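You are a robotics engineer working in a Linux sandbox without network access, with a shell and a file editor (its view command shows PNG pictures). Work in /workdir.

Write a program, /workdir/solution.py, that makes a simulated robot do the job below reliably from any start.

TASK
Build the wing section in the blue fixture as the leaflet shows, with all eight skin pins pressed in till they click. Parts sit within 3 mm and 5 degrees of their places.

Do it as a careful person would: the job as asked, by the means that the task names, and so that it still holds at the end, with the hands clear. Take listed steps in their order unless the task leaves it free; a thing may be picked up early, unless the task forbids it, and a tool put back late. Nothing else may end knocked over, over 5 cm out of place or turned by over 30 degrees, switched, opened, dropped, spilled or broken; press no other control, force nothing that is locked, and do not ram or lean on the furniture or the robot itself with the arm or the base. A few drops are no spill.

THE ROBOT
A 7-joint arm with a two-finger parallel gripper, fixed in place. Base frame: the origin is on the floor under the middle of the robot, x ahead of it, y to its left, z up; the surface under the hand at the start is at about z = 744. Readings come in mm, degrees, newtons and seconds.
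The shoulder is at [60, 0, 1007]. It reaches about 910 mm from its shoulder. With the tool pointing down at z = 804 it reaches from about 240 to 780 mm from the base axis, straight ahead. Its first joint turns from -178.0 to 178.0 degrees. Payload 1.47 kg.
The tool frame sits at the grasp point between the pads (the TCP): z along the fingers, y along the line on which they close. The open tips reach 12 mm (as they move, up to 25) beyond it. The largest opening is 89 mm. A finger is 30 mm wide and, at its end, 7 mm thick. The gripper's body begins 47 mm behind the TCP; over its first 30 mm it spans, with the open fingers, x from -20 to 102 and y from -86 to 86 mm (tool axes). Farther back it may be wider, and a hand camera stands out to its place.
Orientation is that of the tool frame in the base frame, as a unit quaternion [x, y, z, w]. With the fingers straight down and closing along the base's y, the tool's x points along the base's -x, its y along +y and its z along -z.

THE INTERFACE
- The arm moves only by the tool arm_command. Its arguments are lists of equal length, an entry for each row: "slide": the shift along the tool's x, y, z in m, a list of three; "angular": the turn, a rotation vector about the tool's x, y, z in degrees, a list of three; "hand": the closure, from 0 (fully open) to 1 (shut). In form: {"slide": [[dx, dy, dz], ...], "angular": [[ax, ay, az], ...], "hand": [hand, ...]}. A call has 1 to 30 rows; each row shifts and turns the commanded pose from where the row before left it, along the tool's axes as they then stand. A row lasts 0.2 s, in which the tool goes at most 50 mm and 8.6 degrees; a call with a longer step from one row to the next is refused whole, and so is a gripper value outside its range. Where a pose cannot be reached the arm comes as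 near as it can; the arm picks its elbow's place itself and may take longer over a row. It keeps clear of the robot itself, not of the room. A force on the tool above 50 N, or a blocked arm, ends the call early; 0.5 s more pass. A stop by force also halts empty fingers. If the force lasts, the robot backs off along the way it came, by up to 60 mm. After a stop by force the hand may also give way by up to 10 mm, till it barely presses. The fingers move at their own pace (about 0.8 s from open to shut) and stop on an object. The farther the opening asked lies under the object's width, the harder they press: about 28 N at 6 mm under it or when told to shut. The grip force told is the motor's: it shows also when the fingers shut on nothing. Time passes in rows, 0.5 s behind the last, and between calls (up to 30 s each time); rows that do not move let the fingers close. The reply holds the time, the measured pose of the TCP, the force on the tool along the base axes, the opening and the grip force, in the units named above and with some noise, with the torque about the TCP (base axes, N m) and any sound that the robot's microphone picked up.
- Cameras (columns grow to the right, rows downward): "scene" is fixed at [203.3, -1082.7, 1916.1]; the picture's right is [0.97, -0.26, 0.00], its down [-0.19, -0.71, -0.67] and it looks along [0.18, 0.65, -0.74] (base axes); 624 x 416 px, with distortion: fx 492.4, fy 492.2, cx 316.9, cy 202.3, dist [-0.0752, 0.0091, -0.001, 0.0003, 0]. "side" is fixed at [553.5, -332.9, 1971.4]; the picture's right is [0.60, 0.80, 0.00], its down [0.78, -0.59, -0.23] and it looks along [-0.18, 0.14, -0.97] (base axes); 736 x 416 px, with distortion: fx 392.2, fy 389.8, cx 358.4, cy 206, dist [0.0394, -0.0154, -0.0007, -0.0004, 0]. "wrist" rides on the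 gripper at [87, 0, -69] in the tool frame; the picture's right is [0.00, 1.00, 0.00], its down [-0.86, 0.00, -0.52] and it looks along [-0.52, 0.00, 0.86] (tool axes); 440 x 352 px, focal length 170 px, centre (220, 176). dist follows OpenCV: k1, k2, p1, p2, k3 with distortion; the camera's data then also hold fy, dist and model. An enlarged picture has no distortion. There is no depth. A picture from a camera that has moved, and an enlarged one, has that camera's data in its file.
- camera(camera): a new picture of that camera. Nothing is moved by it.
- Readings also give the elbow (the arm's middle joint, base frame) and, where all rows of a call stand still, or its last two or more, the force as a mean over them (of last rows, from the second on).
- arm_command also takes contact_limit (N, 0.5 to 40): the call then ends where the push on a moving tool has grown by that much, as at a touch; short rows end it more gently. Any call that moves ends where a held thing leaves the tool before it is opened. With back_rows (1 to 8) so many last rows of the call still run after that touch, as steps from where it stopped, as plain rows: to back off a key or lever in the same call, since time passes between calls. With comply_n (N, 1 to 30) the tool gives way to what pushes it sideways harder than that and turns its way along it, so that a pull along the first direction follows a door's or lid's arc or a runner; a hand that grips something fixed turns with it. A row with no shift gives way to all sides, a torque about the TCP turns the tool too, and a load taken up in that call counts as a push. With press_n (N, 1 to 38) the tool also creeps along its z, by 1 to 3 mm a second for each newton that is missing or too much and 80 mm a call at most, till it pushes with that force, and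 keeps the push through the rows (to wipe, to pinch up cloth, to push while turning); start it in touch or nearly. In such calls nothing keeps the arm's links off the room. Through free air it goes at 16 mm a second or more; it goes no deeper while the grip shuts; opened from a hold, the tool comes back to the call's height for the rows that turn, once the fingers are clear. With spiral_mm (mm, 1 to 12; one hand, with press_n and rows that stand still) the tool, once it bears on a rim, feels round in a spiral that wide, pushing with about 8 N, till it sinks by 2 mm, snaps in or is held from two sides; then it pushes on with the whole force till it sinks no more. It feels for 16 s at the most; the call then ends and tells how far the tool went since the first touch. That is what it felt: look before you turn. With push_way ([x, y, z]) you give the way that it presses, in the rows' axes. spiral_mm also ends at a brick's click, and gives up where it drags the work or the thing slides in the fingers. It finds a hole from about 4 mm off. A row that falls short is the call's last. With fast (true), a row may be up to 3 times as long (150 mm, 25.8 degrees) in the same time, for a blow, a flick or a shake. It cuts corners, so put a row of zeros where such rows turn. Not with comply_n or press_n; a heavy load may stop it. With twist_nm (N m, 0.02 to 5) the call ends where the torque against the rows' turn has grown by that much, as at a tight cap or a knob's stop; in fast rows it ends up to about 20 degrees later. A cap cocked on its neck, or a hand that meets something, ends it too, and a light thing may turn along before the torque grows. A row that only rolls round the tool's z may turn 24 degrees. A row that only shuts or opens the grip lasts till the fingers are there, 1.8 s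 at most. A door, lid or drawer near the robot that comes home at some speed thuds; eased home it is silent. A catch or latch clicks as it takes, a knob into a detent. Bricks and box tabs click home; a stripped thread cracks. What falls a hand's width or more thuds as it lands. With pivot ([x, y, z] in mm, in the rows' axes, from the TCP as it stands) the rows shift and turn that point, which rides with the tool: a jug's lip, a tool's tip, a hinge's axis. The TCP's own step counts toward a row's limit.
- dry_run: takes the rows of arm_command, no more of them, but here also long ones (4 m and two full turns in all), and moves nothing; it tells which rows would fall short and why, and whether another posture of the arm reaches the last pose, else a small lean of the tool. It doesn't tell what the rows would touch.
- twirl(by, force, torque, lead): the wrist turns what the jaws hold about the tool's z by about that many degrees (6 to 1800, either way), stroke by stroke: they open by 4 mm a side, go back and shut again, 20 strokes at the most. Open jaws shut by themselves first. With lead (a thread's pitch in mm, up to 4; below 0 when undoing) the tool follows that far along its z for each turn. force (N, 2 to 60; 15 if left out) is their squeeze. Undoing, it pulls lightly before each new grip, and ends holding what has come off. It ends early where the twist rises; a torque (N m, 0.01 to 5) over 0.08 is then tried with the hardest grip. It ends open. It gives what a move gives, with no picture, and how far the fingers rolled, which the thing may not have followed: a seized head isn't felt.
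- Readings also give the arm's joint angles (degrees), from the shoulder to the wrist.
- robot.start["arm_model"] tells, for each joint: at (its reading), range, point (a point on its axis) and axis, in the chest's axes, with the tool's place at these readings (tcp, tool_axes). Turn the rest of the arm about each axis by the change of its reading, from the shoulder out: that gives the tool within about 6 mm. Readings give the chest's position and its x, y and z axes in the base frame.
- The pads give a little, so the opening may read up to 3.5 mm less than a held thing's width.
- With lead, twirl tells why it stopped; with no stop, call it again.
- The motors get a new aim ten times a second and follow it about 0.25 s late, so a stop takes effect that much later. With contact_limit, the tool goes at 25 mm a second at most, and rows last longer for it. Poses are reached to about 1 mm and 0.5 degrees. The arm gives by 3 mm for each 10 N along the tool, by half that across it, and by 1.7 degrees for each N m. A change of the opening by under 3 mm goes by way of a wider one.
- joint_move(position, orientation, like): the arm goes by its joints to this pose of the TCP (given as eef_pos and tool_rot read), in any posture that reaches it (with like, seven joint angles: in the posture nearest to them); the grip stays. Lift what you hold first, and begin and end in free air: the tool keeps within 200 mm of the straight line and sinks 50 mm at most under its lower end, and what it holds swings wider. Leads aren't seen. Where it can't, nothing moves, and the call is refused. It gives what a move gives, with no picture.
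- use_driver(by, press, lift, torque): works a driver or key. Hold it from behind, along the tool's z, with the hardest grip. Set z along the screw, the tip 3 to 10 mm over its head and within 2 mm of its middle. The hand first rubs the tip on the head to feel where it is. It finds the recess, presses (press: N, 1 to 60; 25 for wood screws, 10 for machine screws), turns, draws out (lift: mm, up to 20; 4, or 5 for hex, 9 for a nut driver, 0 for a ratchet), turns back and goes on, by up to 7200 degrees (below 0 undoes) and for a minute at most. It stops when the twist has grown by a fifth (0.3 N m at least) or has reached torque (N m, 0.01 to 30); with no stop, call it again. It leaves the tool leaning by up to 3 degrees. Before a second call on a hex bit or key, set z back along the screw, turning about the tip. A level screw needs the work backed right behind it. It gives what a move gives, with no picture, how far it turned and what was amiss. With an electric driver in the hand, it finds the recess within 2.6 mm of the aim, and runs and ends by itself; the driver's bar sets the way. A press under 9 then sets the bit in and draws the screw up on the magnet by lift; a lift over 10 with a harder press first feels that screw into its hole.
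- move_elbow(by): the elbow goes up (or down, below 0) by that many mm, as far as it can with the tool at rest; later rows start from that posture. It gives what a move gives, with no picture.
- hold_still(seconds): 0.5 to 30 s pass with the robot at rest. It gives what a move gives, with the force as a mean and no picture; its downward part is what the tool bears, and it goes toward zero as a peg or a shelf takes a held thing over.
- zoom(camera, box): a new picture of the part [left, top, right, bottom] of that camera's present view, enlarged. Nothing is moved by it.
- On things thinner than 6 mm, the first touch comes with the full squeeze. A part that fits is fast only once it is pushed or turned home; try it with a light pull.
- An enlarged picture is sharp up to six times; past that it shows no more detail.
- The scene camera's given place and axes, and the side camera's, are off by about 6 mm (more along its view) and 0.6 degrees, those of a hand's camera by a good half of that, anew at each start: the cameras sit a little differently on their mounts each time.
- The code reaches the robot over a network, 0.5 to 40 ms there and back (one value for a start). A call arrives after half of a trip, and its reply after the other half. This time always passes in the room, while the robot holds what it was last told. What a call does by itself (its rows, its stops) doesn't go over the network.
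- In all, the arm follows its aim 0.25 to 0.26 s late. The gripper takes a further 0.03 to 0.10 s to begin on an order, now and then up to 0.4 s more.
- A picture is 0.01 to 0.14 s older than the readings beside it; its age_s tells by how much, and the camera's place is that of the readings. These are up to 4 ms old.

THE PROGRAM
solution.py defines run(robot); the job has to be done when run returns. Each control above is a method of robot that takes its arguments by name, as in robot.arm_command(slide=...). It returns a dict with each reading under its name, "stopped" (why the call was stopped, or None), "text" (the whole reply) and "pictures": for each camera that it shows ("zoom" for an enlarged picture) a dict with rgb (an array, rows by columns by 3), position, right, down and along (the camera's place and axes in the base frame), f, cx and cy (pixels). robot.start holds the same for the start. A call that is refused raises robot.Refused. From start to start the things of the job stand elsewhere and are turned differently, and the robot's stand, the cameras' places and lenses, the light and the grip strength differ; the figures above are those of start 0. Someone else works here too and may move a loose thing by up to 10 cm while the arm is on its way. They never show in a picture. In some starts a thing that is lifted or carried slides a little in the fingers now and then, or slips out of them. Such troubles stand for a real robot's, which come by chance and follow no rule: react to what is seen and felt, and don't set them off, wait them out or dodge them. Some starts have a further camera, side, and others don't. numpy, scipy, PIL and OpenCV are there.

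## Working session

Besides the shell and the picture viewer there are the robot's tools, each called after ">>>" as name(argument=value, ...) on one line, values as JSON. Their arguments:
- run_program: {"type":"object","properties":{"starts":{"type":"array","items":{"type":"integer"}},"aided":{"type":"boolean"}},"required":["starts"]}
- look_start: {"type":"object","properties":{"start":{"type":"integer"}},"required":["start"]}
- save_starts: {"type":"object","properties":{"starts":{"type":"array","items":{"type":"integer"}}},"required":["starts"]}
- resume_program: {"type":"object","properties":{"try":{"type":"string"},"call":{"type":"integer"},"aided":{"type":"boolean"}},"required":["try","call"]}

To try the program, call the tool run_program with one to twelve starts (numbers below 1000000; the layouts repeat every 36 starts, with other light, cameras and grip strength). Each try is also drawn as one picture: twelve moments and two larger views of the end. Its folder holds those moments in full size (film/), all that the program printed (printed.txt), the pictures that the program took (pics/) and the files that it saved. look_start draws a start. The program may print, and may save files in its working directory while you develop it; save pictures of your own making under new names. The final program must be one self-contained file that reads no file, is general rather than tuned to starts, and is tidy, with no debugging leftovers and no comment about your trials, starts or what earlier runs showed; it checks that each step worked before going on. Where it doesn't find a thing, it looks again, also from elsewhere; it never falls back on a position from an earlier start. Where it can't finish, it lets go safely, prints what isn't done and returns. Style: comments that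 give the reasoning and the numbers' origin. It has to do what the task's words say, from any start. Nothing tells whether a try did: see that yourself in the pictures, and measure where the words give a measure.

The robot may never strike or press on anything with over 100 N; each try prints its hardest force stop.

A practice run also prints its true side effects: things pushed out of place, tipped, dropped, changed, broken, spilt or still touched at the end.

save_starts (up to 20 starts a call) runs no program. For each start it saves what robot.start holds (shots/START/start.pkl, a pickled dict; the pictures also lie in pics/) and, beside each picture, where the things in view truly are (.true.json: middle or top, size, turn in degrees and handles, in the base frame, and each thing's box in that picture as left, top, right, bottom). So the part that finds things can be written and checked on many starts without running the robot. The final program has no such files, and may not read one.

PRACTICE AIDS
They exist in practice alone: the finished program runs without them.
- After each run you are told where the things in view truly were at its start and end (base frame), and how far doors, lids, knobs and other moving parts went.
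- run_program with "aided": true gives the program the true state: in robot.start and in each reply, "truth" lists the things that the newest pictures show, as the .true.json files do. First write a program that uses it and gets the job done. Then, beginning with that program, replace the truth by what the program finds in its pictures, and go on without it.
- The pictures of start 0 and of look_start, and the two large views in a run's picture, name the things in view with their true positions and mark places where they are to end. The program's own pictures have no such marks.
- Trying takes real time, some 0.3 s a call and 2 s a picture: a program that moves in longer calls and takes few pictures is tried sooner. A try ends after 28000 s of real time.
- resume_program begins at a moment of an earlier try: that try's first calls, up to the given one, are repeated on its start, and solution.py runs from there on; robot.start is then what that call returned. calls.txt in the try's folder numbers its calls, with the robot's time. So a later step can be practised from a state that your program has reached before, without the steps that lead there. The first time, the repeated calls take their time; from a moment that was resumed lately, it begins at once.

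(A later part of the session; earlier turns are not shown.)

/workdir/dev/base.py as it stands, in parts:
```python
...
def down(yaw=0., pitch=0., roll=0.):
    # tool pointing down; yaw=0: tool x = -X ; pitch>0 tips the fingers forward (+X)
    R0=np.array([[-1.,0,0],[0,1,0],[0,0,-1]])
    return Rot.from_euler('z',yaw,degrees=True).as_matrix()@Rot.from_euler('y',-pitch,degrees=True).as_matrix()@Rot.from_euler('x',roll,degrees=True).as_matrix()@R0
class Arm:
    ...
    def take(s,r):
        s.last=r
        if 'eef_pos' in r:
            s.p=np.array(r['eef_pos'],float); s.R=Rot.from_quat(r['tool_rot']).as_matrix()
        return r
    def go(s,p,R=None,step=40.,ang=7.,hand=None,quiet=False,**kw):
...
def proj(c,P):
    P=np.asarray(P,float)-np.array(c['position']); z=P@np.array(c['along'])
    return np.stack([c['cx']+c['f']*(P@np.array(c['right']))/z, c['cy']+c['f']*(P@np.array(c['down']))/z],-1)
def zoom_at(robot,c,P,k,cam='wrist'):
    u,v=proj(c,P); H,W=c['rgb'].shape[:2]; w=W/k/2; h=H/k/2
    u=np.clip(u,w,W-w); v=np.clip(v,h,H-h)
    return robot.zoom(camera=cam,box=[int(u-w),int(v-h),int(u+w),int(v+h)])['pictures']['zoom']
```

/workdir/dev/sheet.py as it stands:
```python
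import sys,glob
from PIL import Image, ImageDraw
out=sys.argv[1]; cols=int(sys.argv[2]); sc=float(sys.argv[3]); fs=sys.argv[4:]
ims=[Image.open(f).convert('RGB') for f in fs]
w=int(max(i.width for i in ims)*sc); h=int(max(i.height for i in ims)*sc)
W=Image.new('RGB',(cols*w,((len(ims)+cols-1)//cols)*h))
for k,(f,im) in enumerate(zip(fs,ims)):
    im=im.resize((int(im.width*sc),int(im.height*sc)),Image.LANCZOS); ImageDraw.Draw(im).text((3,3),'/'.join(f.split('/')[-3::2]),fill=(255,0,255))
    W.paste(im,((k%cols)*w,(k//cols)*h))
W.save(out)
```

View /workdir/pics/a.png

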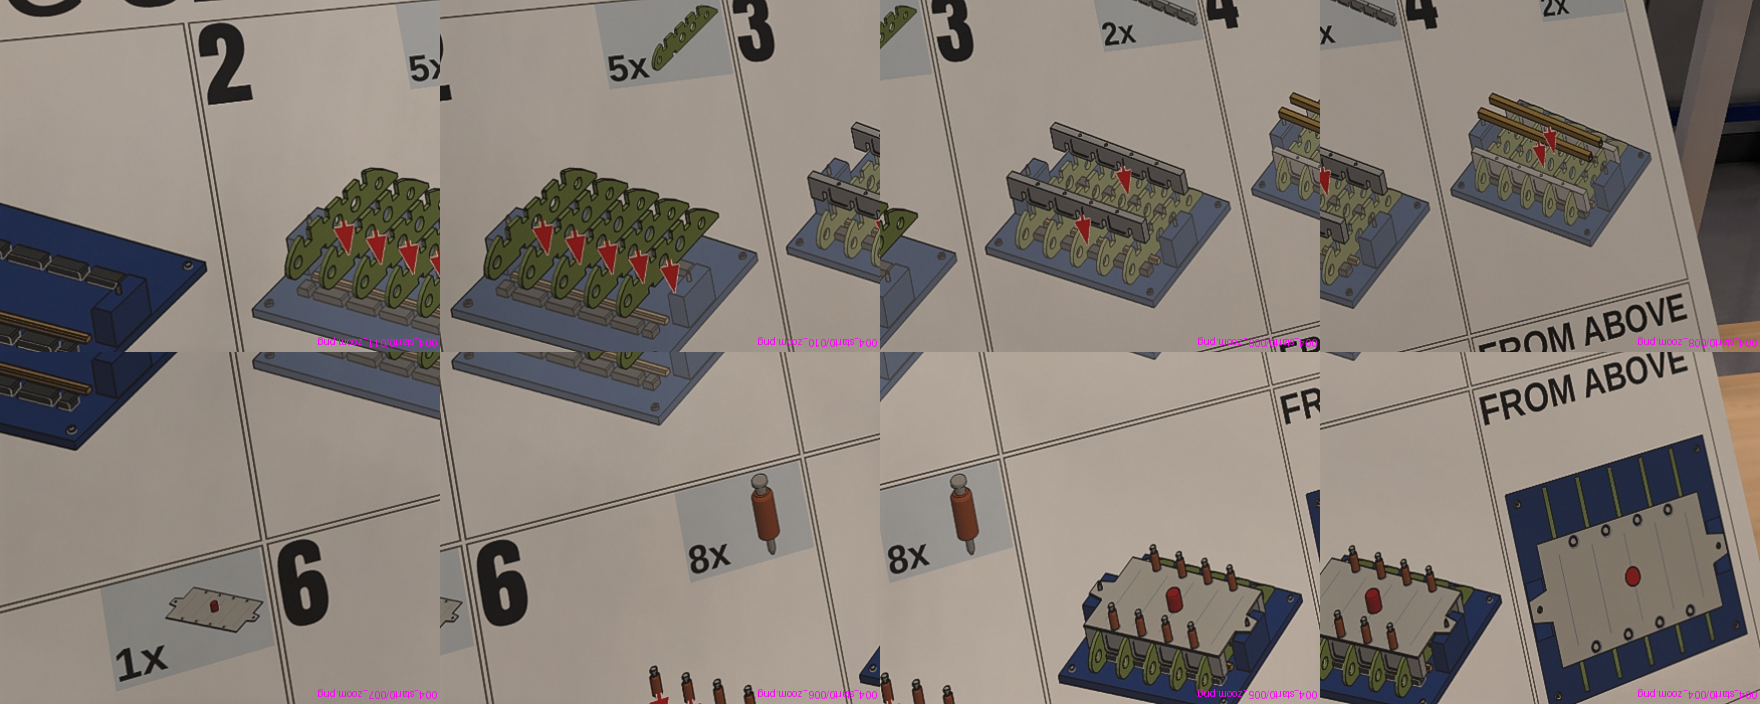

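```bash
cd /workdir; cat >> dev/base.py <<'EOF'
CAMP=np.array([87.,0,-69]); CAMA=np.array([-0.5175,0,0.8557])
def view_pose(P,dist,yaw,pitch=0,roll=0,up=0.):
    # tool pose whose camera sees P at distance dist, `up` degrees above the picture's middle
    R=down(yaw,pitch,roll); a=np.radians(31.16-up)
    d=np.array([-np.sin(a),0,np.cos(a)])
    return np.array(P,float)-R@(CAMP+d*dist),R
def view(a,robot,P,dist,yaw,pitch=0,roll=0,up=0.,k=(2,),full=True):
    p,R=view_pose(P,dist,yaw,pitch,roll,up)
    a.go(p,R); 
    robot.hold_still(seconds=0.5)
    c=robot.camera(camera='wrist')['pictures']['wrist']
    for kk in k:
        if np.isscalar(kk): zoom_at(robot,c,P,kk)
        else: zoom_at(robot,c,kk[0],kk[1])
    return c
EOF
cat dev/base.py > solution.py; cat >> solution.py <<'EOF'
def run(robot):
    a=Arm(robot)
    F=[400,-100,755]
    view(a,robot,F,300,0,-15,up=12)
    view(a,robot,F,300,-90,-15,up=12)
    view(a,robot,F,300,-160,-15,up=12)
    view(a,robot,F,300,-90,20,up=12,k=(2,4))
    view(a,robot,F,300,-45,10,up=12)
    view(a,robot,F,300,0,20,up=12,k=(2,4))
    view(a,robot,F,300,30,0,up=12)
    # spars
    S=[415,-290,758]
    view(a,robot,S,260,0,-15,up=12)
    view(a,robot,S,280,-90,25,up=12,k=(2,4))
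    # panel
    view(a,robot,[615,-452,742],260,-90,-15,up=12,k=(1.6,))
    view(a,robot,[615,-452,742],260,-45,15,up=12,k=(1.6,6))
    # pins
    view(a,robot,[400,-552,770],240,-90,20,up=12,k=(1.6,6))
    view(a,robot,[400,-552,770],240,-90,-15,up=12,k=(1.6,6))
    a.go([400,-200,1000],down(0))
    a.go([400,170,1000],down(0))
    view(a,robot,[402,170,770],260,0,-15,up=12,k=(2,))
    view(a,robot,[402,170,770],260,0,15,up=12,k=(2,))
EOF
```

```text
(no output)
```

>>> run_program(starts=[0])

```text
start 0: the program ran to its end; ended at 55 s after 68 calls; force stops 0; side effects: none; picture: runs/005_start0/film.png
truly, at the start (base frame, mm): wing rib middle [402.0, 238.0, 773.0], turned -90.0 degrees; wing rib middle [402.0, 204.0, 773.0], turned -90.0 degrees; wing rib middle [402.0, 170.0, 773.0], turned -90.0 degrees; wing rib middle [402.0, 136.0, 773.0], turned -90.0 degrees; wing rib middle [402.0, 102.0, 773.0], turned -90.0 degrees; wing spar middle [416.0, -267.0, 758.0], turned -4.0 degrees; stringer middle [349.0, 287.0, 746.0], turned 4.0 degrees; wing spar middle [413.0, -314.0, 758.0], turned 0.0 degrees; stringer middle [516.0, 391.0, 746.0], turned 27.0 degrees; skin panel middle [615.0, -452.0, 754.0], turned 1.0 degrees; skin pin middle [274.0, -552.0, 771.0], turned 0.0 degrees; skin pin middle [310.0, -552.0, 771.0], turned 0.0 degrees; skin pin middle [346.0, -552.0, 771.0], turned 0.0 degrees; skin pin middle [382.0, -552.0, 771.0], turned 0.0 degrees; skin pin middle [418.0, -552.0, 771.0], turned 0.0 degrees; skin pin middle [454.0, -552.0, 771.0], turned 0.0 degrees
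truly, at the end (base frame, mm): wing rib middle [402.0, 238.0, 773.0], turned -90.0 degrees; wing rib middle [402.0, 204.0, 773.0], turned -90.0 degrees; wing rib middle [402.0, 170.0, 773.0], turned -90.0 degrees; wing rib middle [402.0, 136.0, 773.0], turned -90.0 degrees; wing rib middle [402.0, 102.0, 773.0], turned -90.0 degrees; wing spar middle [416.0, -267.0, 758.0], turned -4.0 degrees; stringer middle [349.0, 287.0, 746.0], turned 4.0 degrees; wing spar middle [413.0, -314.0, 758.0], turned 0.0 degrees; stringer middle [516.0, 391.0, 746.0], turned 27.0 degrees; skin panel middle [615.0, -452.0, 754.0], turned 1.0 degrees; skin pin middle [274.0, -552.0, 771.0], turned 0.0 degrees; skin pin middle [310.0, -552.0, 771.0], turned 0.0 degrees; skin pin middle [346.0, -552.0, 771.0], turned 0.0 degrees; skin pin middle [382.0, -552.0, 771.0], turned 0.0 degrees; skin pin middle [418.0, -552.0, 771.0], turned 0.0 degrees; skin pin middle [454.0, -552.0, 771.0], turned 0.0 degrees
ne [0.4, 0.3, -0.1] [76.8, -20.9, -81.2, 116.8, -21.1, 83.1, -175.4] []
go [ 400.  -144.4  965. ] -> [ 400.4 -145.   965.6] ang err [ 0.    0.05 -0.  ] None [-0.3, 0.1, -0.1] [36.8, -28.8, -59.5, 130.6, -11.0, 70.3, -104.0] []
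go [ 358.3 -115.2  965. ] -> [ 358.6 -114.2  965.5] ang err [-0.05  0.05 -0.02] None [-0.9, 0.4, -0.7] [3.0, -43.9, -27.5, 154.0, -11.2, 55.1, -34.0] []
go [400.  -15.9 952.5] -> [399.5 -15.9 952.5] ang err [-0.   -0.12 -0.  ] None [0.0, 0.4, 0.9] [23.6, -23.0, -12.9, 142.2, -26.8, 67.1, -66.1] []
go [365.7 -65.7 964.1] -> [366.8 -66.3 963.8] ang err [ 0.03 -0.07  0.16] None [-0.9, 0.3, 0.2] [28.1, -44.7, -31.1, 151.2, -31.9, 65.6, -118.8] []
go [ 315.9 -100.   952.5] -> [315.4 -98.3 952.2] ang err [0.06 0.15 0.34] None [-0.6, 1.5, 0.7] [22.1, -78.5, -42.5, 165.3, -45.9, 69.7, -167.3] []
go [ 390.1 -105.7  969.4] -> [ 390.4 -108.3  969.5] ang err [ 0.08  0.14 -0.34] None [0.2, -0.1, 0.6] [72.9, -76.7, -57.9, 133.7, -57.5, 102.3, -175.6] []
go [ 462.3 -290.   928.1] -> [ 461.3 -289.2  928.9] ang err [ 0.14 -0.4  -0.21] None [0.3, -0.1, 0.0] [89.2, -65.6, -83.8, 94.9, -63.3, 108.9, -173.3] []
go [ 415.  -202.9  933.1] -> [ 414.6 -203.3  932. ] ang err [ 0.26  0.15 -0.31] None [-0.3, -0.5, -0.2] [63.8, -51.8, -66.9, 137.4, -71.3, 86.5, -62.4] []
go [ 615.  -499.3  912.1] -> [ 578.6 -442.8  916.2] ang err [0.03 7.62 0.41] None [0.1, 0.5, 0.7] [129.0, -73.4, -107.5, 17.8, -62.1, 104.6, -122.7] []
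go [ 583.8 -420.8  913. ] -> [ 584.  -420.3  914.9] ang err [-0.25  0.02 -0.03] None [-0.5, 0.0, -0.5] [94.3, -62.6, -100.1, 82.5, -71.2, 73.1, -140.0] []
go [ 400.  -505.8  921. ] -> [ 400.8 -506.8  919.7] ang err [ 0.32  0.2  -0.06] None [0.2, -0.4, 0.5] [68.1, -50.6, -99.9, 101.3, -72.2, 69.3, -103.1] []
go [ 400.  -600.8  920.2] -> [ 398.8 -579.9  919.6] ang err [-0.17  7.54  0.06] None [0.1, 0.4, 0.0] [104.1, -70.0, -110.8, 29.4, -57.4, 103.4, -137.5] []
go [ 400. -200. 1000.] -> [ 401.3 -199.4 1001.3] ang err [-0.11 -0.11  0.  ] None [0.5, -0.2, 0.7] [66.5, -68.0, -60.7, 121.7, -55.5, 101.1, -162.6] []
go [ 400.  170. 1000.] -> [ 401.9  170.9 1001. ] ang err [-0.11 -0.23 -0.34] None [1.2, 0.1, -0.4] [101.3, -42.0, -58.4, 127.0, -35.2, 80.6, -122.0] []
go [449.3 170.  940.1] -> [448.8 168.8 940.6] ang err [0.39 0.3  0.51] None [0.2, 0.6, -0.2] [123.3, -38.9, -87.7, 114.0, -29.4, 82.3, -132.3] []
go [357.9 170.  941. ] -> [358.5 170.5 940.3] ang err [-0.23  0.29  0.03] None [-0.3, 0.0, 0.8] [86.5, -47.7, -45.9, 151.6, -50.0, 64.1, -108.6] []
```

```bash
cd /workdir; cat runs/005_start0/calls.txt | head -20 | cut -c1-250; ls runs/005_start0/pics/*zoom.png | wc -l; python3 dev/sheet.py pics/a.png 4 1.1 $(ls runs/005_start0/pics/*zoom.png | head -12);python3 dev/sheet.py pics/b.png 4 1.1 $(ls runs/005_start0/pics/*zoom.png | tail -n +13)
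```

```text
1 2.0 s arm_command
2 3.0 s hold_still
3 3.0 s camera
4 3.1 s zoom
5 6.2 s arm_command
6 7.3 s hold_still
7 7.3 s camera
8 7.4 s zoom
9 10.1 s arm_command
10 11.2 s hold_still
11 11.2 s camera
12 11.2 s zoom
13 14.2 s arm_command
14 15.2 s hold_still
15 15.3 s camera
16 15.3 s zoom
17 15.4 s zoom
18 17.3 s arm_command
19 18.4 s hold_still
20 18.4 s camera
21
```

View /workdir/pics/a.png

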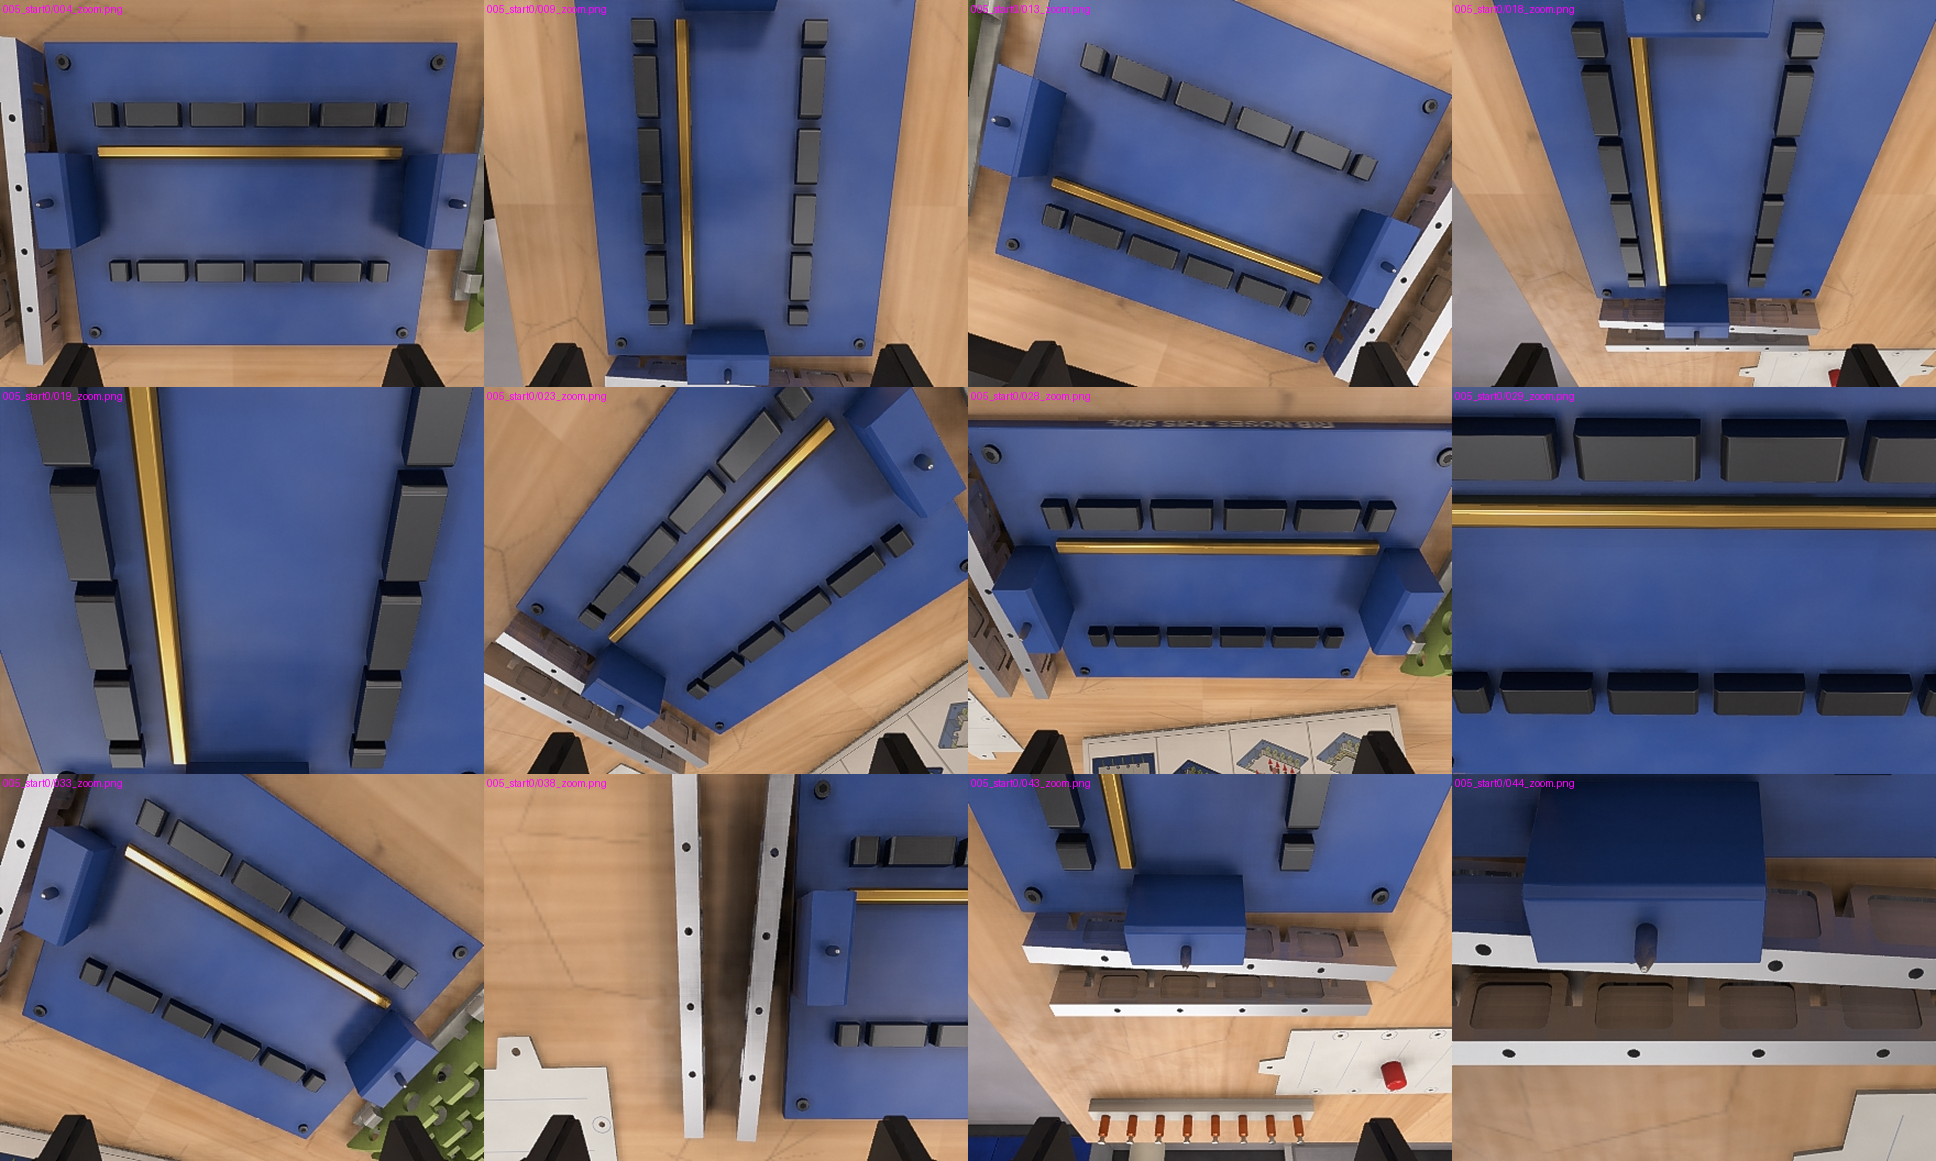

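View /workdir/pics/b.png

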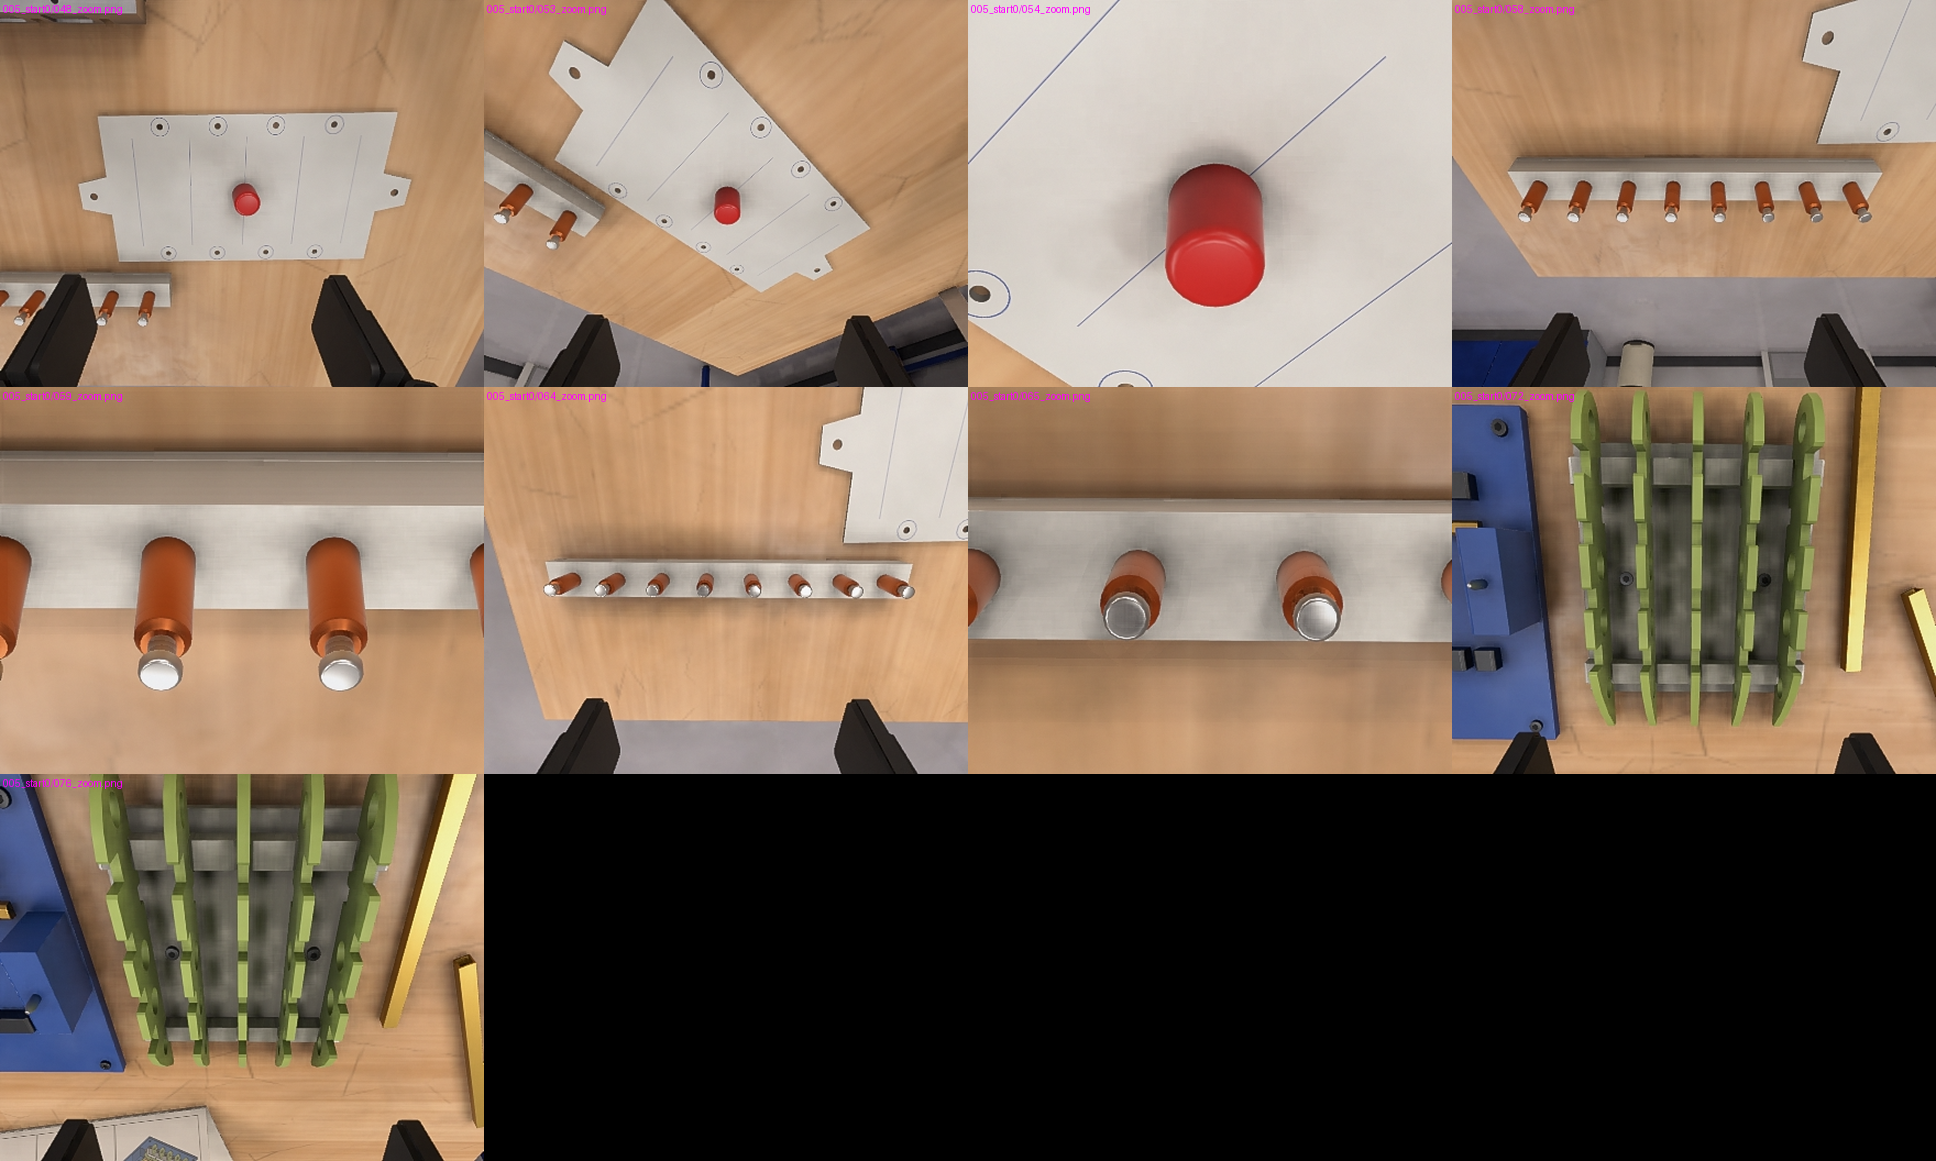

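```bash
cd /workdir; cat > dev/tools.py <<'EOF'
import numpy as np, cv2, json, glob
from PIL import Image
from scipy.spatial.transform import Rotation as Rot
from scipy.optimize import least_squares
def load(f):
    c=json.load(open(f[:-4]+'.json')); c['rgb']=np.array(Image.open(f).convert('RGB')); c['file']=f
    return c
def camRt(c,X=None):
    R=np.array([c['right'],c['down'],c['along']],float).T
    U,_,V=np.linalg.svd(R); R=U@V; p=np.array(c['position'],float)
    if X is not None:
        p=p+R@X[:3]; R=R@Rot.from_rotvec(X[3:6],degrees=True).as_matrix()
    return R,p
def proj(c,P,X=None):
    R,p=camRt(c,X); Q=(np.asarray(P,float)-p)@R; s=1+(X[6] if X is not None and len(X)>6 else 0)
    return np.stack([c['cx']+s*c['f']*Q[...,0]/Q[...,2],c['cy']+s*c['f']*Q[...,1]/Q[...,2]],-1)
def rays(c,uv,X=None):
    R,p=camRt(c,X); uv=np.asarray(uv,float); s=1+(X[6] if X is not None and len(X)>6 else 0)
    d=np.stack([(uv[...,0]-c['cx'])/c['f']/s,(uv[...,1]-c['cy'])/c['f']/s,np.ones(uv.shape[:-1])],-1)@R.T
    return p,d/np.linalg.norm(d,axis=-1,keepdims=True)
def ortho(c,O,U,V,ur,vr,s,X=None,grid=10,off=0.5):
    u=np.arange(ur[0],ur[1],1/s); v=np.arange(vr[0],vr[1],1/s)
    P=np.array(O,float)+u[None,:,None]*np.array(U,float)+v[:,None,None]*np.array(V,float)
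    uv=(proj(c,P,X)-off).astype(np.float32)
    im=cv2.remap(c['rgb'],uv[...,0],uv[...,1],cv2.INTER_CUBIC)
    if grid:
        ov=im.copy()
        for a in np.arange(np.ceil(ur[0]/grid)*grid,ur[1],grid):
            x=int(round((a-ur[0])*s)); cv2.line(ov,(x,0),(x,len(v)),(255,0,255),1); cv2.putText(im,'%d'%a,(x+1,10),0,0.33,(255,255,0),1)
        for a in np.arange(np.ceil(vr[0]/grid)*grid,vr[1],grid):
            y=int(round((a-vr[0])*s)); cv2.line(ov,(0,y),(len(u),y),(255,0,255),1); cv2.putText(im,'%d'%a,(1,y-1),0,0.33,(255,255,0),1)
        im=cv2.addWeighted(im,0.75,ov,0.25,0)
    return im
def save(f,im): Image.fromarray(im).save(f)
EOF
cat > dev/ba.py <<'EOF'
from tools import *
import sys
cs=[load(f) for f in sorted(glob.glob(sys.argv[1]+'/pics/*zoom.png'))]
cs=[c for c in cs if c['f']<400]
# rectify on the table plane, match, then epipolar adjustment
sift=cv2.SIFT_create(contrastThreshold=0.01)
F=[]
s=1.5
for c in cs:
    im=ortho(c,[0,0,745],[1,0,0],[0,1,0],(150,800),(-700,450),s,grid=0)
    g=cv2.cvtColor(im,cv2.COLOR_RGB2GRAY); m=cv2.erode((g>0).astype(np.uint8),np.ones((15,15)))
    k,d=sift.detectAndCompute(g,m); xy=np.array([q.pt for q in k])/s+[150,-700]
    F.append((xy,d,proj(c,np.c_[xy,np.full(len(xy),745.)])))
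M=[]
for i in range(len(cs)):
  for j in range(i):
    ms=cv2.BFMatcher().knnMatch(F[i][1],F[j][1],k=2)
    g=[(a.queryIdx,a.trainIdx) for a,b in ms if a.distance<0.75*b.distance and np.linalg.norm(F[i][0][a.queryIdx]-F[j][0][a.trainIdx])<20]
    if len(g)>3: g=np.array(g); M.append((i,j,F[i][2][g[:,0]],F[j][2][g[:,1]]))
print(len(M),sum(len(m[2]) for m in M))
def res(X,pts=False):
    o=[];Z=[]
    for i,j,a,b in M:
        p,d=rays(cs[i],a,X); q,e=rays(cs[j],b,X); n=np.cross(d,e); nn=np.linalg.norm(n,axis=1)
        o.append(n@(p-q)/nn)
        t=np.sum(np.cross(q-p,e)*n,1)/nn**2; Z.append(p+t[:,None]*d)
    return np.concatenate(Z) if pts else np.concatenate(o)
for n in (6,7):
    r=least_squares(res,np.zeros(n),loss='cauchy',f_scale=0.3,x_scale=[1,1,1,.1,.1,.1,.01][:n])
    print(r.x.round(3),np.median(abs(r.fun)),np.median(abs(res(np.zeros(n)))), np.sqrt(np.diag(np.linalg.inv(r.jac.T@r.jac))).round(3)*0.3)
    z=res(r.x,True)[:,2]; h,e=np.histogram(z,np.arange(734,760,1.)); print(list(zip(e.astype(int).tolist(),h.tolist())))
EOF
cd dev; python3 ba.py ../runs/005_start0; cat ../runs/005_start0/pics/004_zoom.json;  cat ../runs/005_start0/pics/003_wrist.json; ls ../runs/005_start0/pics/ | head -20
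```

```text
54 1082
[-0.278 -0.547 -4.633 -0.058  0.026 -0.171] 0.2884102270524655 0.7080688346525654 [0.0741 0.1152 0.1032 0.018  0.0099 0.0087]
[(734, 3), (735, 6), (736, 16), (737, 45), (738, 156), (739, 296), (740, 83), (741, 27), (742, 47), (743, 21), (744, 9), (745, 2), (746, 11), (747, 7), (748, 10), (749, 10), (750, 17), (751, 14), (752, 9), (753, 13), (754, 13), (755, 11), (756, 20), (757, 15), (758, 20)]
[-3.25e-01 -6.81e-01 -5.21e+00 -8.50e-02  3.50e-02 -1.74e-01  2.00e-03] 0.2872825372833847 0.7080688346525654 [0.078  0.1275 0.2898 0.0216 0.0111 0.0087 0.0009]
[(734, 3), (735, 2), (736, 12), (737, 41), (738, 155), (739, 302), (740, 89), (741, 26), (742, 47), (743, 23), (744, 8), (745, 4), (746, 11), (747, 5), (748, 9), (749, 10), (750, 18), (751, 16), (752, 8), (753, 10), (754, 14), (755, 13), (756, 20), (757, 15), (758, 21)]
{"position": [378.0, -100.2, 1053.3], "right": [0.0018, 1.0, -0.0025], "down": [0.9597, -0.001, 0.2808], "along": [0.2808, -0.003, -0.9597], "f": 340.7, "cx": 220.0, "cy": 250.0, "age_s": 0.097}{"position": [378.0, -100.2, 1053.3], "right": [0.0018, 1.0, -0.0025], "down": [0.9597, -0.001, 0.2808], "along": [0.2808, -0.003, -0.9597], "f": 170.4, "cx": 220.0, "cy": 176.0, "age_s": 0.071}000_scene.json
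000_scene.png
000_side.json
000_side.png
000_wrist.json
000_wrist.png
003_wrist.json
003_wrist.png
004_zoom.json
004_zoom.png
008_wrist.json
008_wrist.png
009_zoom.json
009_zoom.png
012_wrist.json
012_wrist.png
013_zoom.json
013_zoom.png
017_wrist.json
017_wrist.png
```

```bash
cd /workdir/dev; cat > m1.py <<'EOF'
from tools import *
X=np.array([-0.278,-0.547,-4.633,-0.058,0.026,-0.171])
D='../runs/005_start0/pics/'
def tri(obs):
    A=np.zeros((3,3));b=np.zeros(3)
    for f,uv in obs:
        p,d=rays(load(D+f+'_zoom.png'),np.array(uv)/1.1,X); M=np.eye(3)-np.outer(d,d); A+=M;b+=M@p
    return np.linalg.solve(A,b).round(1)
print('screw',tri([('004',(63,61)),('028',(991-968,455-387)),('013',(1311-968,348))]))
print('dowel tip',tri([('004',(37,204)),('028',(1021-968,636-387)),('013',(1396-968,268))]))
print('plate corner',tri([('004',(80,345)),('028',(1076-968,677-387)),('013',(1451-968,97))]))
print('post corner',tri([('004',(478,154)),('013',(984-968,171))]))
print('bar end',tri([('004',(98,152)),('028',(1057-968,548-387)),('013',(1322-968,279))]))
print('block',tri([('004',(124,103)),('013',(1285-968,309-3)),('028',(1077-968,510-387))]))
c=load(D+'004_zoom.png')
save('../pics/a.png',np.vstack([ortho(c,[400,-100,z],[0,1,0],[1,0,0],(-170,170),(-130,130),4,X) for z in (752,)]))
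EOF
python3 m1.py
```

```text
screw [ 304.6 -231.   754.1]
dowel tip [ 401.8 -234.   810.7]
plate corner [ 531.2 -244.9  751.6]
post corner [370.   39.1 821.2]
bar end [ 367.3 -211.6  756. ]
block [ 334.8 -188.   761.6]
```

View /workdir/pics/a.png

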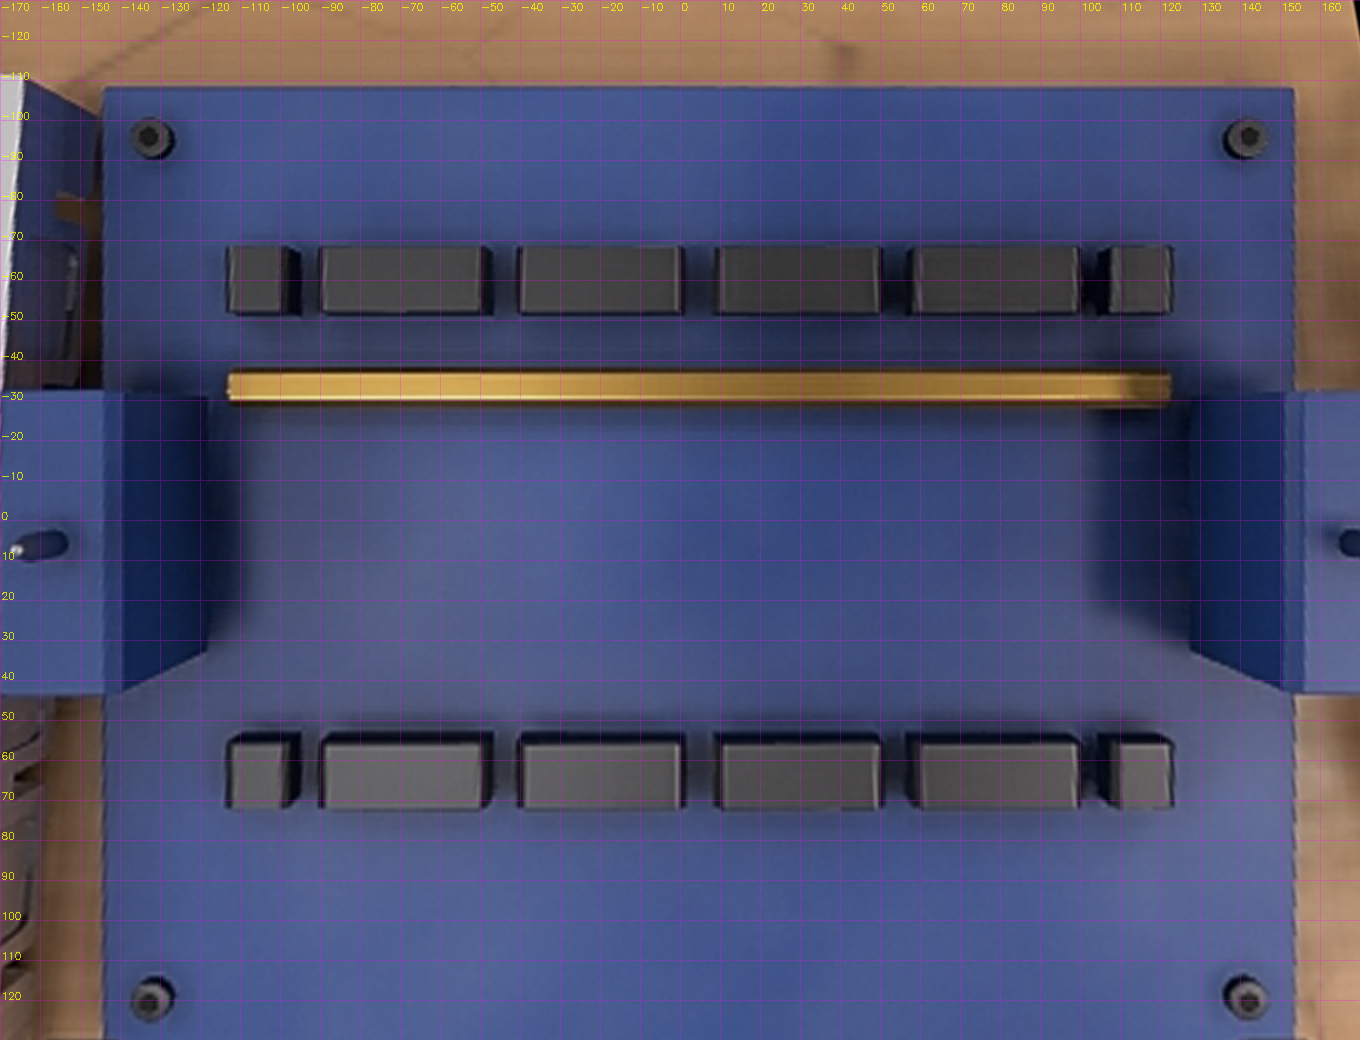

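```bash
cd /workdir; cat >> dev/base.py <<'EOF'
class Kin:
    def __init__(s,start):
        m=start['arm_model']; C=np.array(start['chest axes'],float).T; o=np.array(start['chest position'],float)
        s.at=np.array(m['at']); s.lim=np.array(m['range']); s.pt=np.array(m['point'])@C.T+o; s.ax=np.array(m['axis'])@C.T
        s.ax/=np.linalg.norm(s.ax,axis=1)[:,None]
        s.p0=C@np.array(m['tcp'])+o; s.R0=Rot.from_matrix(C@np.array(m['tool_axes']).T).as_matrix()
    def fk(s,q):
        Rs=Rot.from_rotvec(s.ax*(q-s.at)[:,None],degrees=True).as_matrix(); R=np.eye(3); t=np.zeros(3); A=[];P=[]
        for i in range(7):
            A.append(R@s.ax[i]); P.append(R@s.pt[i]+t)
            t=t+R@(s.pt[i]-Rs[i]@s.pt[i]); R=R@Rs[i]
        return R@s.p0+t,R@s.R0,np.array(A),np.array(P)
    def ik(s,p,R):
        az=np.degrees(np.arctan2(p[1]-s.pt[0,1],p[0]-s.pt[0,0])); yaw=np.degrees(np.arctan2(R[1,1],R[0,1]))+90
        q=np.array([az,0,0,80,0,80,(az-yaw+180)%360-180.]); free=[0,1,3,4,5,6]
        for it in range(40):
            pc,Rc,A,P=s.fk(q); e=np.r_[p-pc,200*Rot.from_matrix(R@Rc.T).as_rotvec()]
            if np.abs(e).max()<0.2: break
            J=np.c_[np.cross(A,pc-P),200*A].T[:,free]
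            d=np.degrees(np.linalg.solve(J.T@J+100*np.eye(6),J.T@e)); q[free]+=d*min(1,20/np.abs(d).max())
            q[6]=(q[6]+180)%360-180
            q[:6]=np.clip(q[:6],s.lim[:6,0]+2,s.lim[:6,1]-2)
        return q,np.abs(e).max()
def jm(a,p,R):
    if not hasattr(a,'k'): a.k=Kin(a.r.start)
    q,e=a.k.ik(np.array(p,float),R)
    t=a.last['time_s']
    r=a.take(a.r.joint_move(position=[float(x) for x in p],orientation=Rot.from_matrix(R).as_quat().tolist(),like=q.tolist()))
    print('jm',np.round(p,1),a.p,Rot.from_matrix(a.R.T@R).as_rotvec(degrees=True).round(2),q.round(0),round(e,1),r['joint angles'],r['stopped'],round(r['time_s']-t,1))
    return r
def view(a,robot,P,dist,yaw,pitch=0,roll=0,up=0.,k=(2,),full=True):
    p,R=view_pose(P,dist,yaw,pitch,roll,up)
    jm(a,p,R)
    c=robot.camera(camera='wrist')['pictures']['wrist']
    for kk in k:
        if np.isscalar(kk): zoom_at(robot,c,P,kk)
        else: zoom_at(robot,c,kk[0],kk[1])
    return c
def grip(a,h):
    a.hand=h
    r=a.take(a.r.arm_command(slide=[[0,0,0]],angular=[[0,0,0]],hand=[h]))
    print('grip',h,r['finger_gap'],r['gripper_force'],r['contact_force'],a.p,r['time_s'])
    return r
np.set_printoptions(suppress=True,linewidth=200)
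EOF
cat dev/base.py > solution.py; cat >> solution.py <<'EOF'
import time
def run(robot):
    a=Arm(robot)
    sc=robot.start['pictures']['scene']
    jm(a,[400,-100,1000],down(180))
    # rib side
    view(a,robot,[402,102,775],210,90,20,up=10,k=(1.4,([330,102,775],3.5),([402,102,775],3.5),([470,102,775],3.5)))
    jm(a,[400,-100,950],down(180))
    # fingers seen from the scene camera
    jm(a,[400,-100,950],down(90+180-14))
    zoom_at(robot,sc,[400,-100,985],6,'scene')
    for h in (0.5,0.75,0.85,1):
        grip(a,h)
        zoom_at(robot,sc,[400,-100,985],6,'scene')
        robot.camera(camera='wrist')
    jm(a,[400,-100,950],down(180-14))
    zoom_at(robot,sc,[400,-100,985],6,'scene')
    grip(a,0.78)
    jm(a,[402,102,860],down(180))
    robot.camera(camera='wrist')
    a.go([402,102,800],down(180),step=15)
    a.go([402,102,795],down(180),step=15,contact_limit=5)
    robot.camera(camera='wrist')
    zoom_at(robot,sc,[402,102,790],6,'scene')
    grip(a,1)
    zoom_at(robot,sc,[402,102,790],6,'scene')
    r=a.go([402,102,900],down(180),step=15)
    print(r['text'])
    robot.camera(camera='wrist')
    robot.zoom(camera='wrist',box=[110,40,330,216])
    zoom_at(robot,sc,[402,102,890],6,'scene')
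    r=a.go([402,-95,860],down(180),step=25)
    r=robot.camera(camera='wrist'); print([t for t in r['truth'] if t['name']=='wing rib'])
    zoom_at(robot,sc,[402,-95,840],6,'scene')
EOF
```

```text
(no output)
```

>>> run_program(starts=[0], aided=true)

```text
start 0: the program ran to its end; ended at 28 s after 40 calls; force stops 0; side effects: wing rib is still touched; picture: runs/006_start0/film.png
truly, at the start (base frame, mm): wing rib middle [402.0, 238.0, 773.0], turned -90.0 degrees; wing rib middle [402.0, 204.0, 773.0], turned -90.0 degrees; wing rib middle [402.0, 170.0, 773.0], turned -90.0 degrees; wing rib middle [402.0, 136.0, 773.0], turned -90.0 degrees; wing rib middle [402.0, 102.0, 773.0], turned -90.0 degrees; wing spar middle [416.0, -267.0, 758.0], turned -4.0 degrees; stringer middle [349.0, 287.0, 746.0], turned 4.0 degrees; wing spar middle [413.0, -314.0, 758.0], turned 0.0 degrees; stringer middle [516.0, 391.0, 746.0], turned 27.0 degrees; skin panel middle [615.0, -452.0, 754.0], turned 1.0 degrees; skin pin middle [274.0, -552.0, 771.0], turned 0.0 degrees; skin pin middle [310.0, -552.0, 771.0], turned 0.0 degrees; skin pin middle [346.0, -552.0, 771.0], turned 0.0 degrees; skin pin middle [382.0, -552.0, 771.0], turned 0.0 degrees; skin pin middle [418.0, -552.0, 771.0], turned 0.0 degrees; skin pin middle [454.0, -552.0, 771.0], turned 0.0 degrees
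truly, at the end (base frame, mm): wing rib middle [402.0, 238.0, 773.0], turned -90.0 degrees; wing rib middle [402.0, 204.0, 773.0], turned -90.0 degrees; wing rib middle [402.0, 170.0, 773.0], turned -90.0 degrees; wing rib middle [402.0, 136.0, 773.0], turned -90.0 degrees; wing rib middle [402.0, -95.0, 837.0], turned -90.0 degrees; wing spar middle [416.0, -267.0, 758.0], turned -4.0 degrees; stringer middle [349.0, 287.0, 746.0], turned 4.0 degrees; wing spar middle [413.0, -314.0, 758.0], turned 0.0 degrees; stringer middle [516.0, 391.0, 746.0], turned 27.0 degrees; skin panel middle [615.0, -452.0, 754.0], turned 1.0 degrees; skin pin middle [274.0, -552.0, 771.0], turned 0.0 degrees; skin pin middle [310.0, -552.0, 771.0], turned 0.0 degrees; skin pin middle [346.0, -552.0, 771.0], turned 0.0 degrees; skin pin middle [382.0, -552.0, 771.0], turned 0.0 degrees; skin pin middle [418.0, -552.0, 771.0], turned 0.0 degrees; skin pin middle [454.0, -552.0, 771.0], turned 0.0 degrees
one 2.8
jm [ 400 -100  950] [399.8 -99.6 949.4] [0.18 0.14 0.03] [-16. -21.   0. 141.  -0.  60. -92.] 0.0 [-17.0, -21.4, 0.6, 141.2, 0.2, 60.1, -92.5] None 2.2
grip 0.5 44.1 0.0 [-0.1, 0.4, 0.0] [399.8 -99.6 949.4] 12.2
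grip 0.75 21.9 0.0 [-0.6, -0.2, -0.7] [399.8 -99.6 949.4] 13.3
grip 0.85 13.1 0.0 [0.7, 0.4, 0.6] [399.8 -99.6 949.4] 14.3
grip 1 0.1 21.2 [0.6, 0.4, 0.3] [399.8 -99.6 949.4] 15.3
jm [ 400 -100  950] [ 399.8 -100.1  949.5] [ 0.13  0.1  -0.14] [-16. -21.   0. 141.  -0.  60.  -2.] 0.0 [-15.8, -21.2, -0.5, 140.9, -0.3, 60.3, -2.0] None 2.7
grip 0.78 20.1 0.1 [-0.8, 0.0, 0.3] [ 399.9 -100.   949.5] 19.0
jm [402 102 860] [401.6 102.2 859.4] [0.34 0.23 0.23] [ 17. -12.   0. 149.  -0.  43.  17.] 0.0 [16.3, -11.8, 0.5, 148.8, -0.2, 43.3, 16.7] None 1.3
go [402. 102. 800.] -> [401.4 101.  800.8] ang err [-0.34 -0.34  0.  ] None [1.1, 1.1, 0.8] [16.0, -3.0, 0.4, 152.4, 0.5, 30.2, 15.9] []
go [402. 102. 795.] -> [402.6 102.5 796. ] ang err [0.   0.23 0.  ] None [0.3, -0.6, 0.1] [16.1, -1.6, 0.5, 151.6, 0.2, 30.2, 16.5] []
grip 1 6.0 28.0 [-1.0, -0.2, 0.4] [402.5 102.4 796. ] 23.7
go [402. 102. 900.] -> [401.8 102.4 899.7] ang err [-0.11  0.    0.  ] None [0.6, 0.0, -0.7] [15.8, -16.7, 0.8, 145.9, 0.4, 50.8, 16.4] []
time_s: 25.7
eef_pos: [401.8, 102.4, 899.7]
tool_rot: [1.0, 0.0, 0.0, -0.001]
contact_force: [0.6, 0.0, -0.7]
wrist_torque: [-0.01, 0.01, 0.0]
finger_gap: 6.0
gripper_force: 28.0
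joint angles: [15.8, -16.7, 0.8, 145.9, 0.4, 50.8, 16.4]
elbow: [25.1, -10.2, 1305.5]
joints allow a turn about the tool's z of: [210.0, -200.0]
chest position: [-0.0, -0.1, 1007.0]
chest axes: [[1.0, 0.0, 0.0], [0.0, 1.0, 0.0], [0.0, 0.0, 1.0]]
go [402. -95. 860.] -> [401.9 -94.9 859.9] ang err [ 0.23 -0.   -0.46] None [-0.6, 0.5, -2.0] [2.2, -13.0, -17.8, 149.4, -6.2, 43.1, -10.2] []
[{'name': 'wing rib', 'centre': [402.0, 238.0, 773.0], 'size': [6.0, 231.0, 50.0], 'yaw': -90.0, 'tilt': 0, 'foot_top_z': [748.0, 798.0]}, {'name': 'wing rib', 'centre': [402.0, 204.0, 773.0], 'size': [6.0, 231.0, 50.0], 'yaw': -90.0, 'tilt': 0, 'foot_top_z': [748.0, 798.0]}, {'name': 'wing rib', 'centre': [402.0, 170.0, 773.0], 'size': [6.0, 231.0, 50.0], 'yaw': -90.0, 'tilt': 0, 'foot_top_z': [748.0, 798.0]}, {'name': 'wing rib', 'centre': [402.0, 136.0, 773.0], 'size': [6.0, 231.0, 50.0], 'yaw': -90.0, 'tilt': 0, 'foot_top_z': [748.0, 798.0]}, {'name': 'wing rib', 'centre': [402.0, -95.0, 837.0], 'size': [6.0, 231.0, 50.0], 'yaw': -90.0, 'tilt': 1, 'foot_top_z': [811.0, 862.0]}]
```

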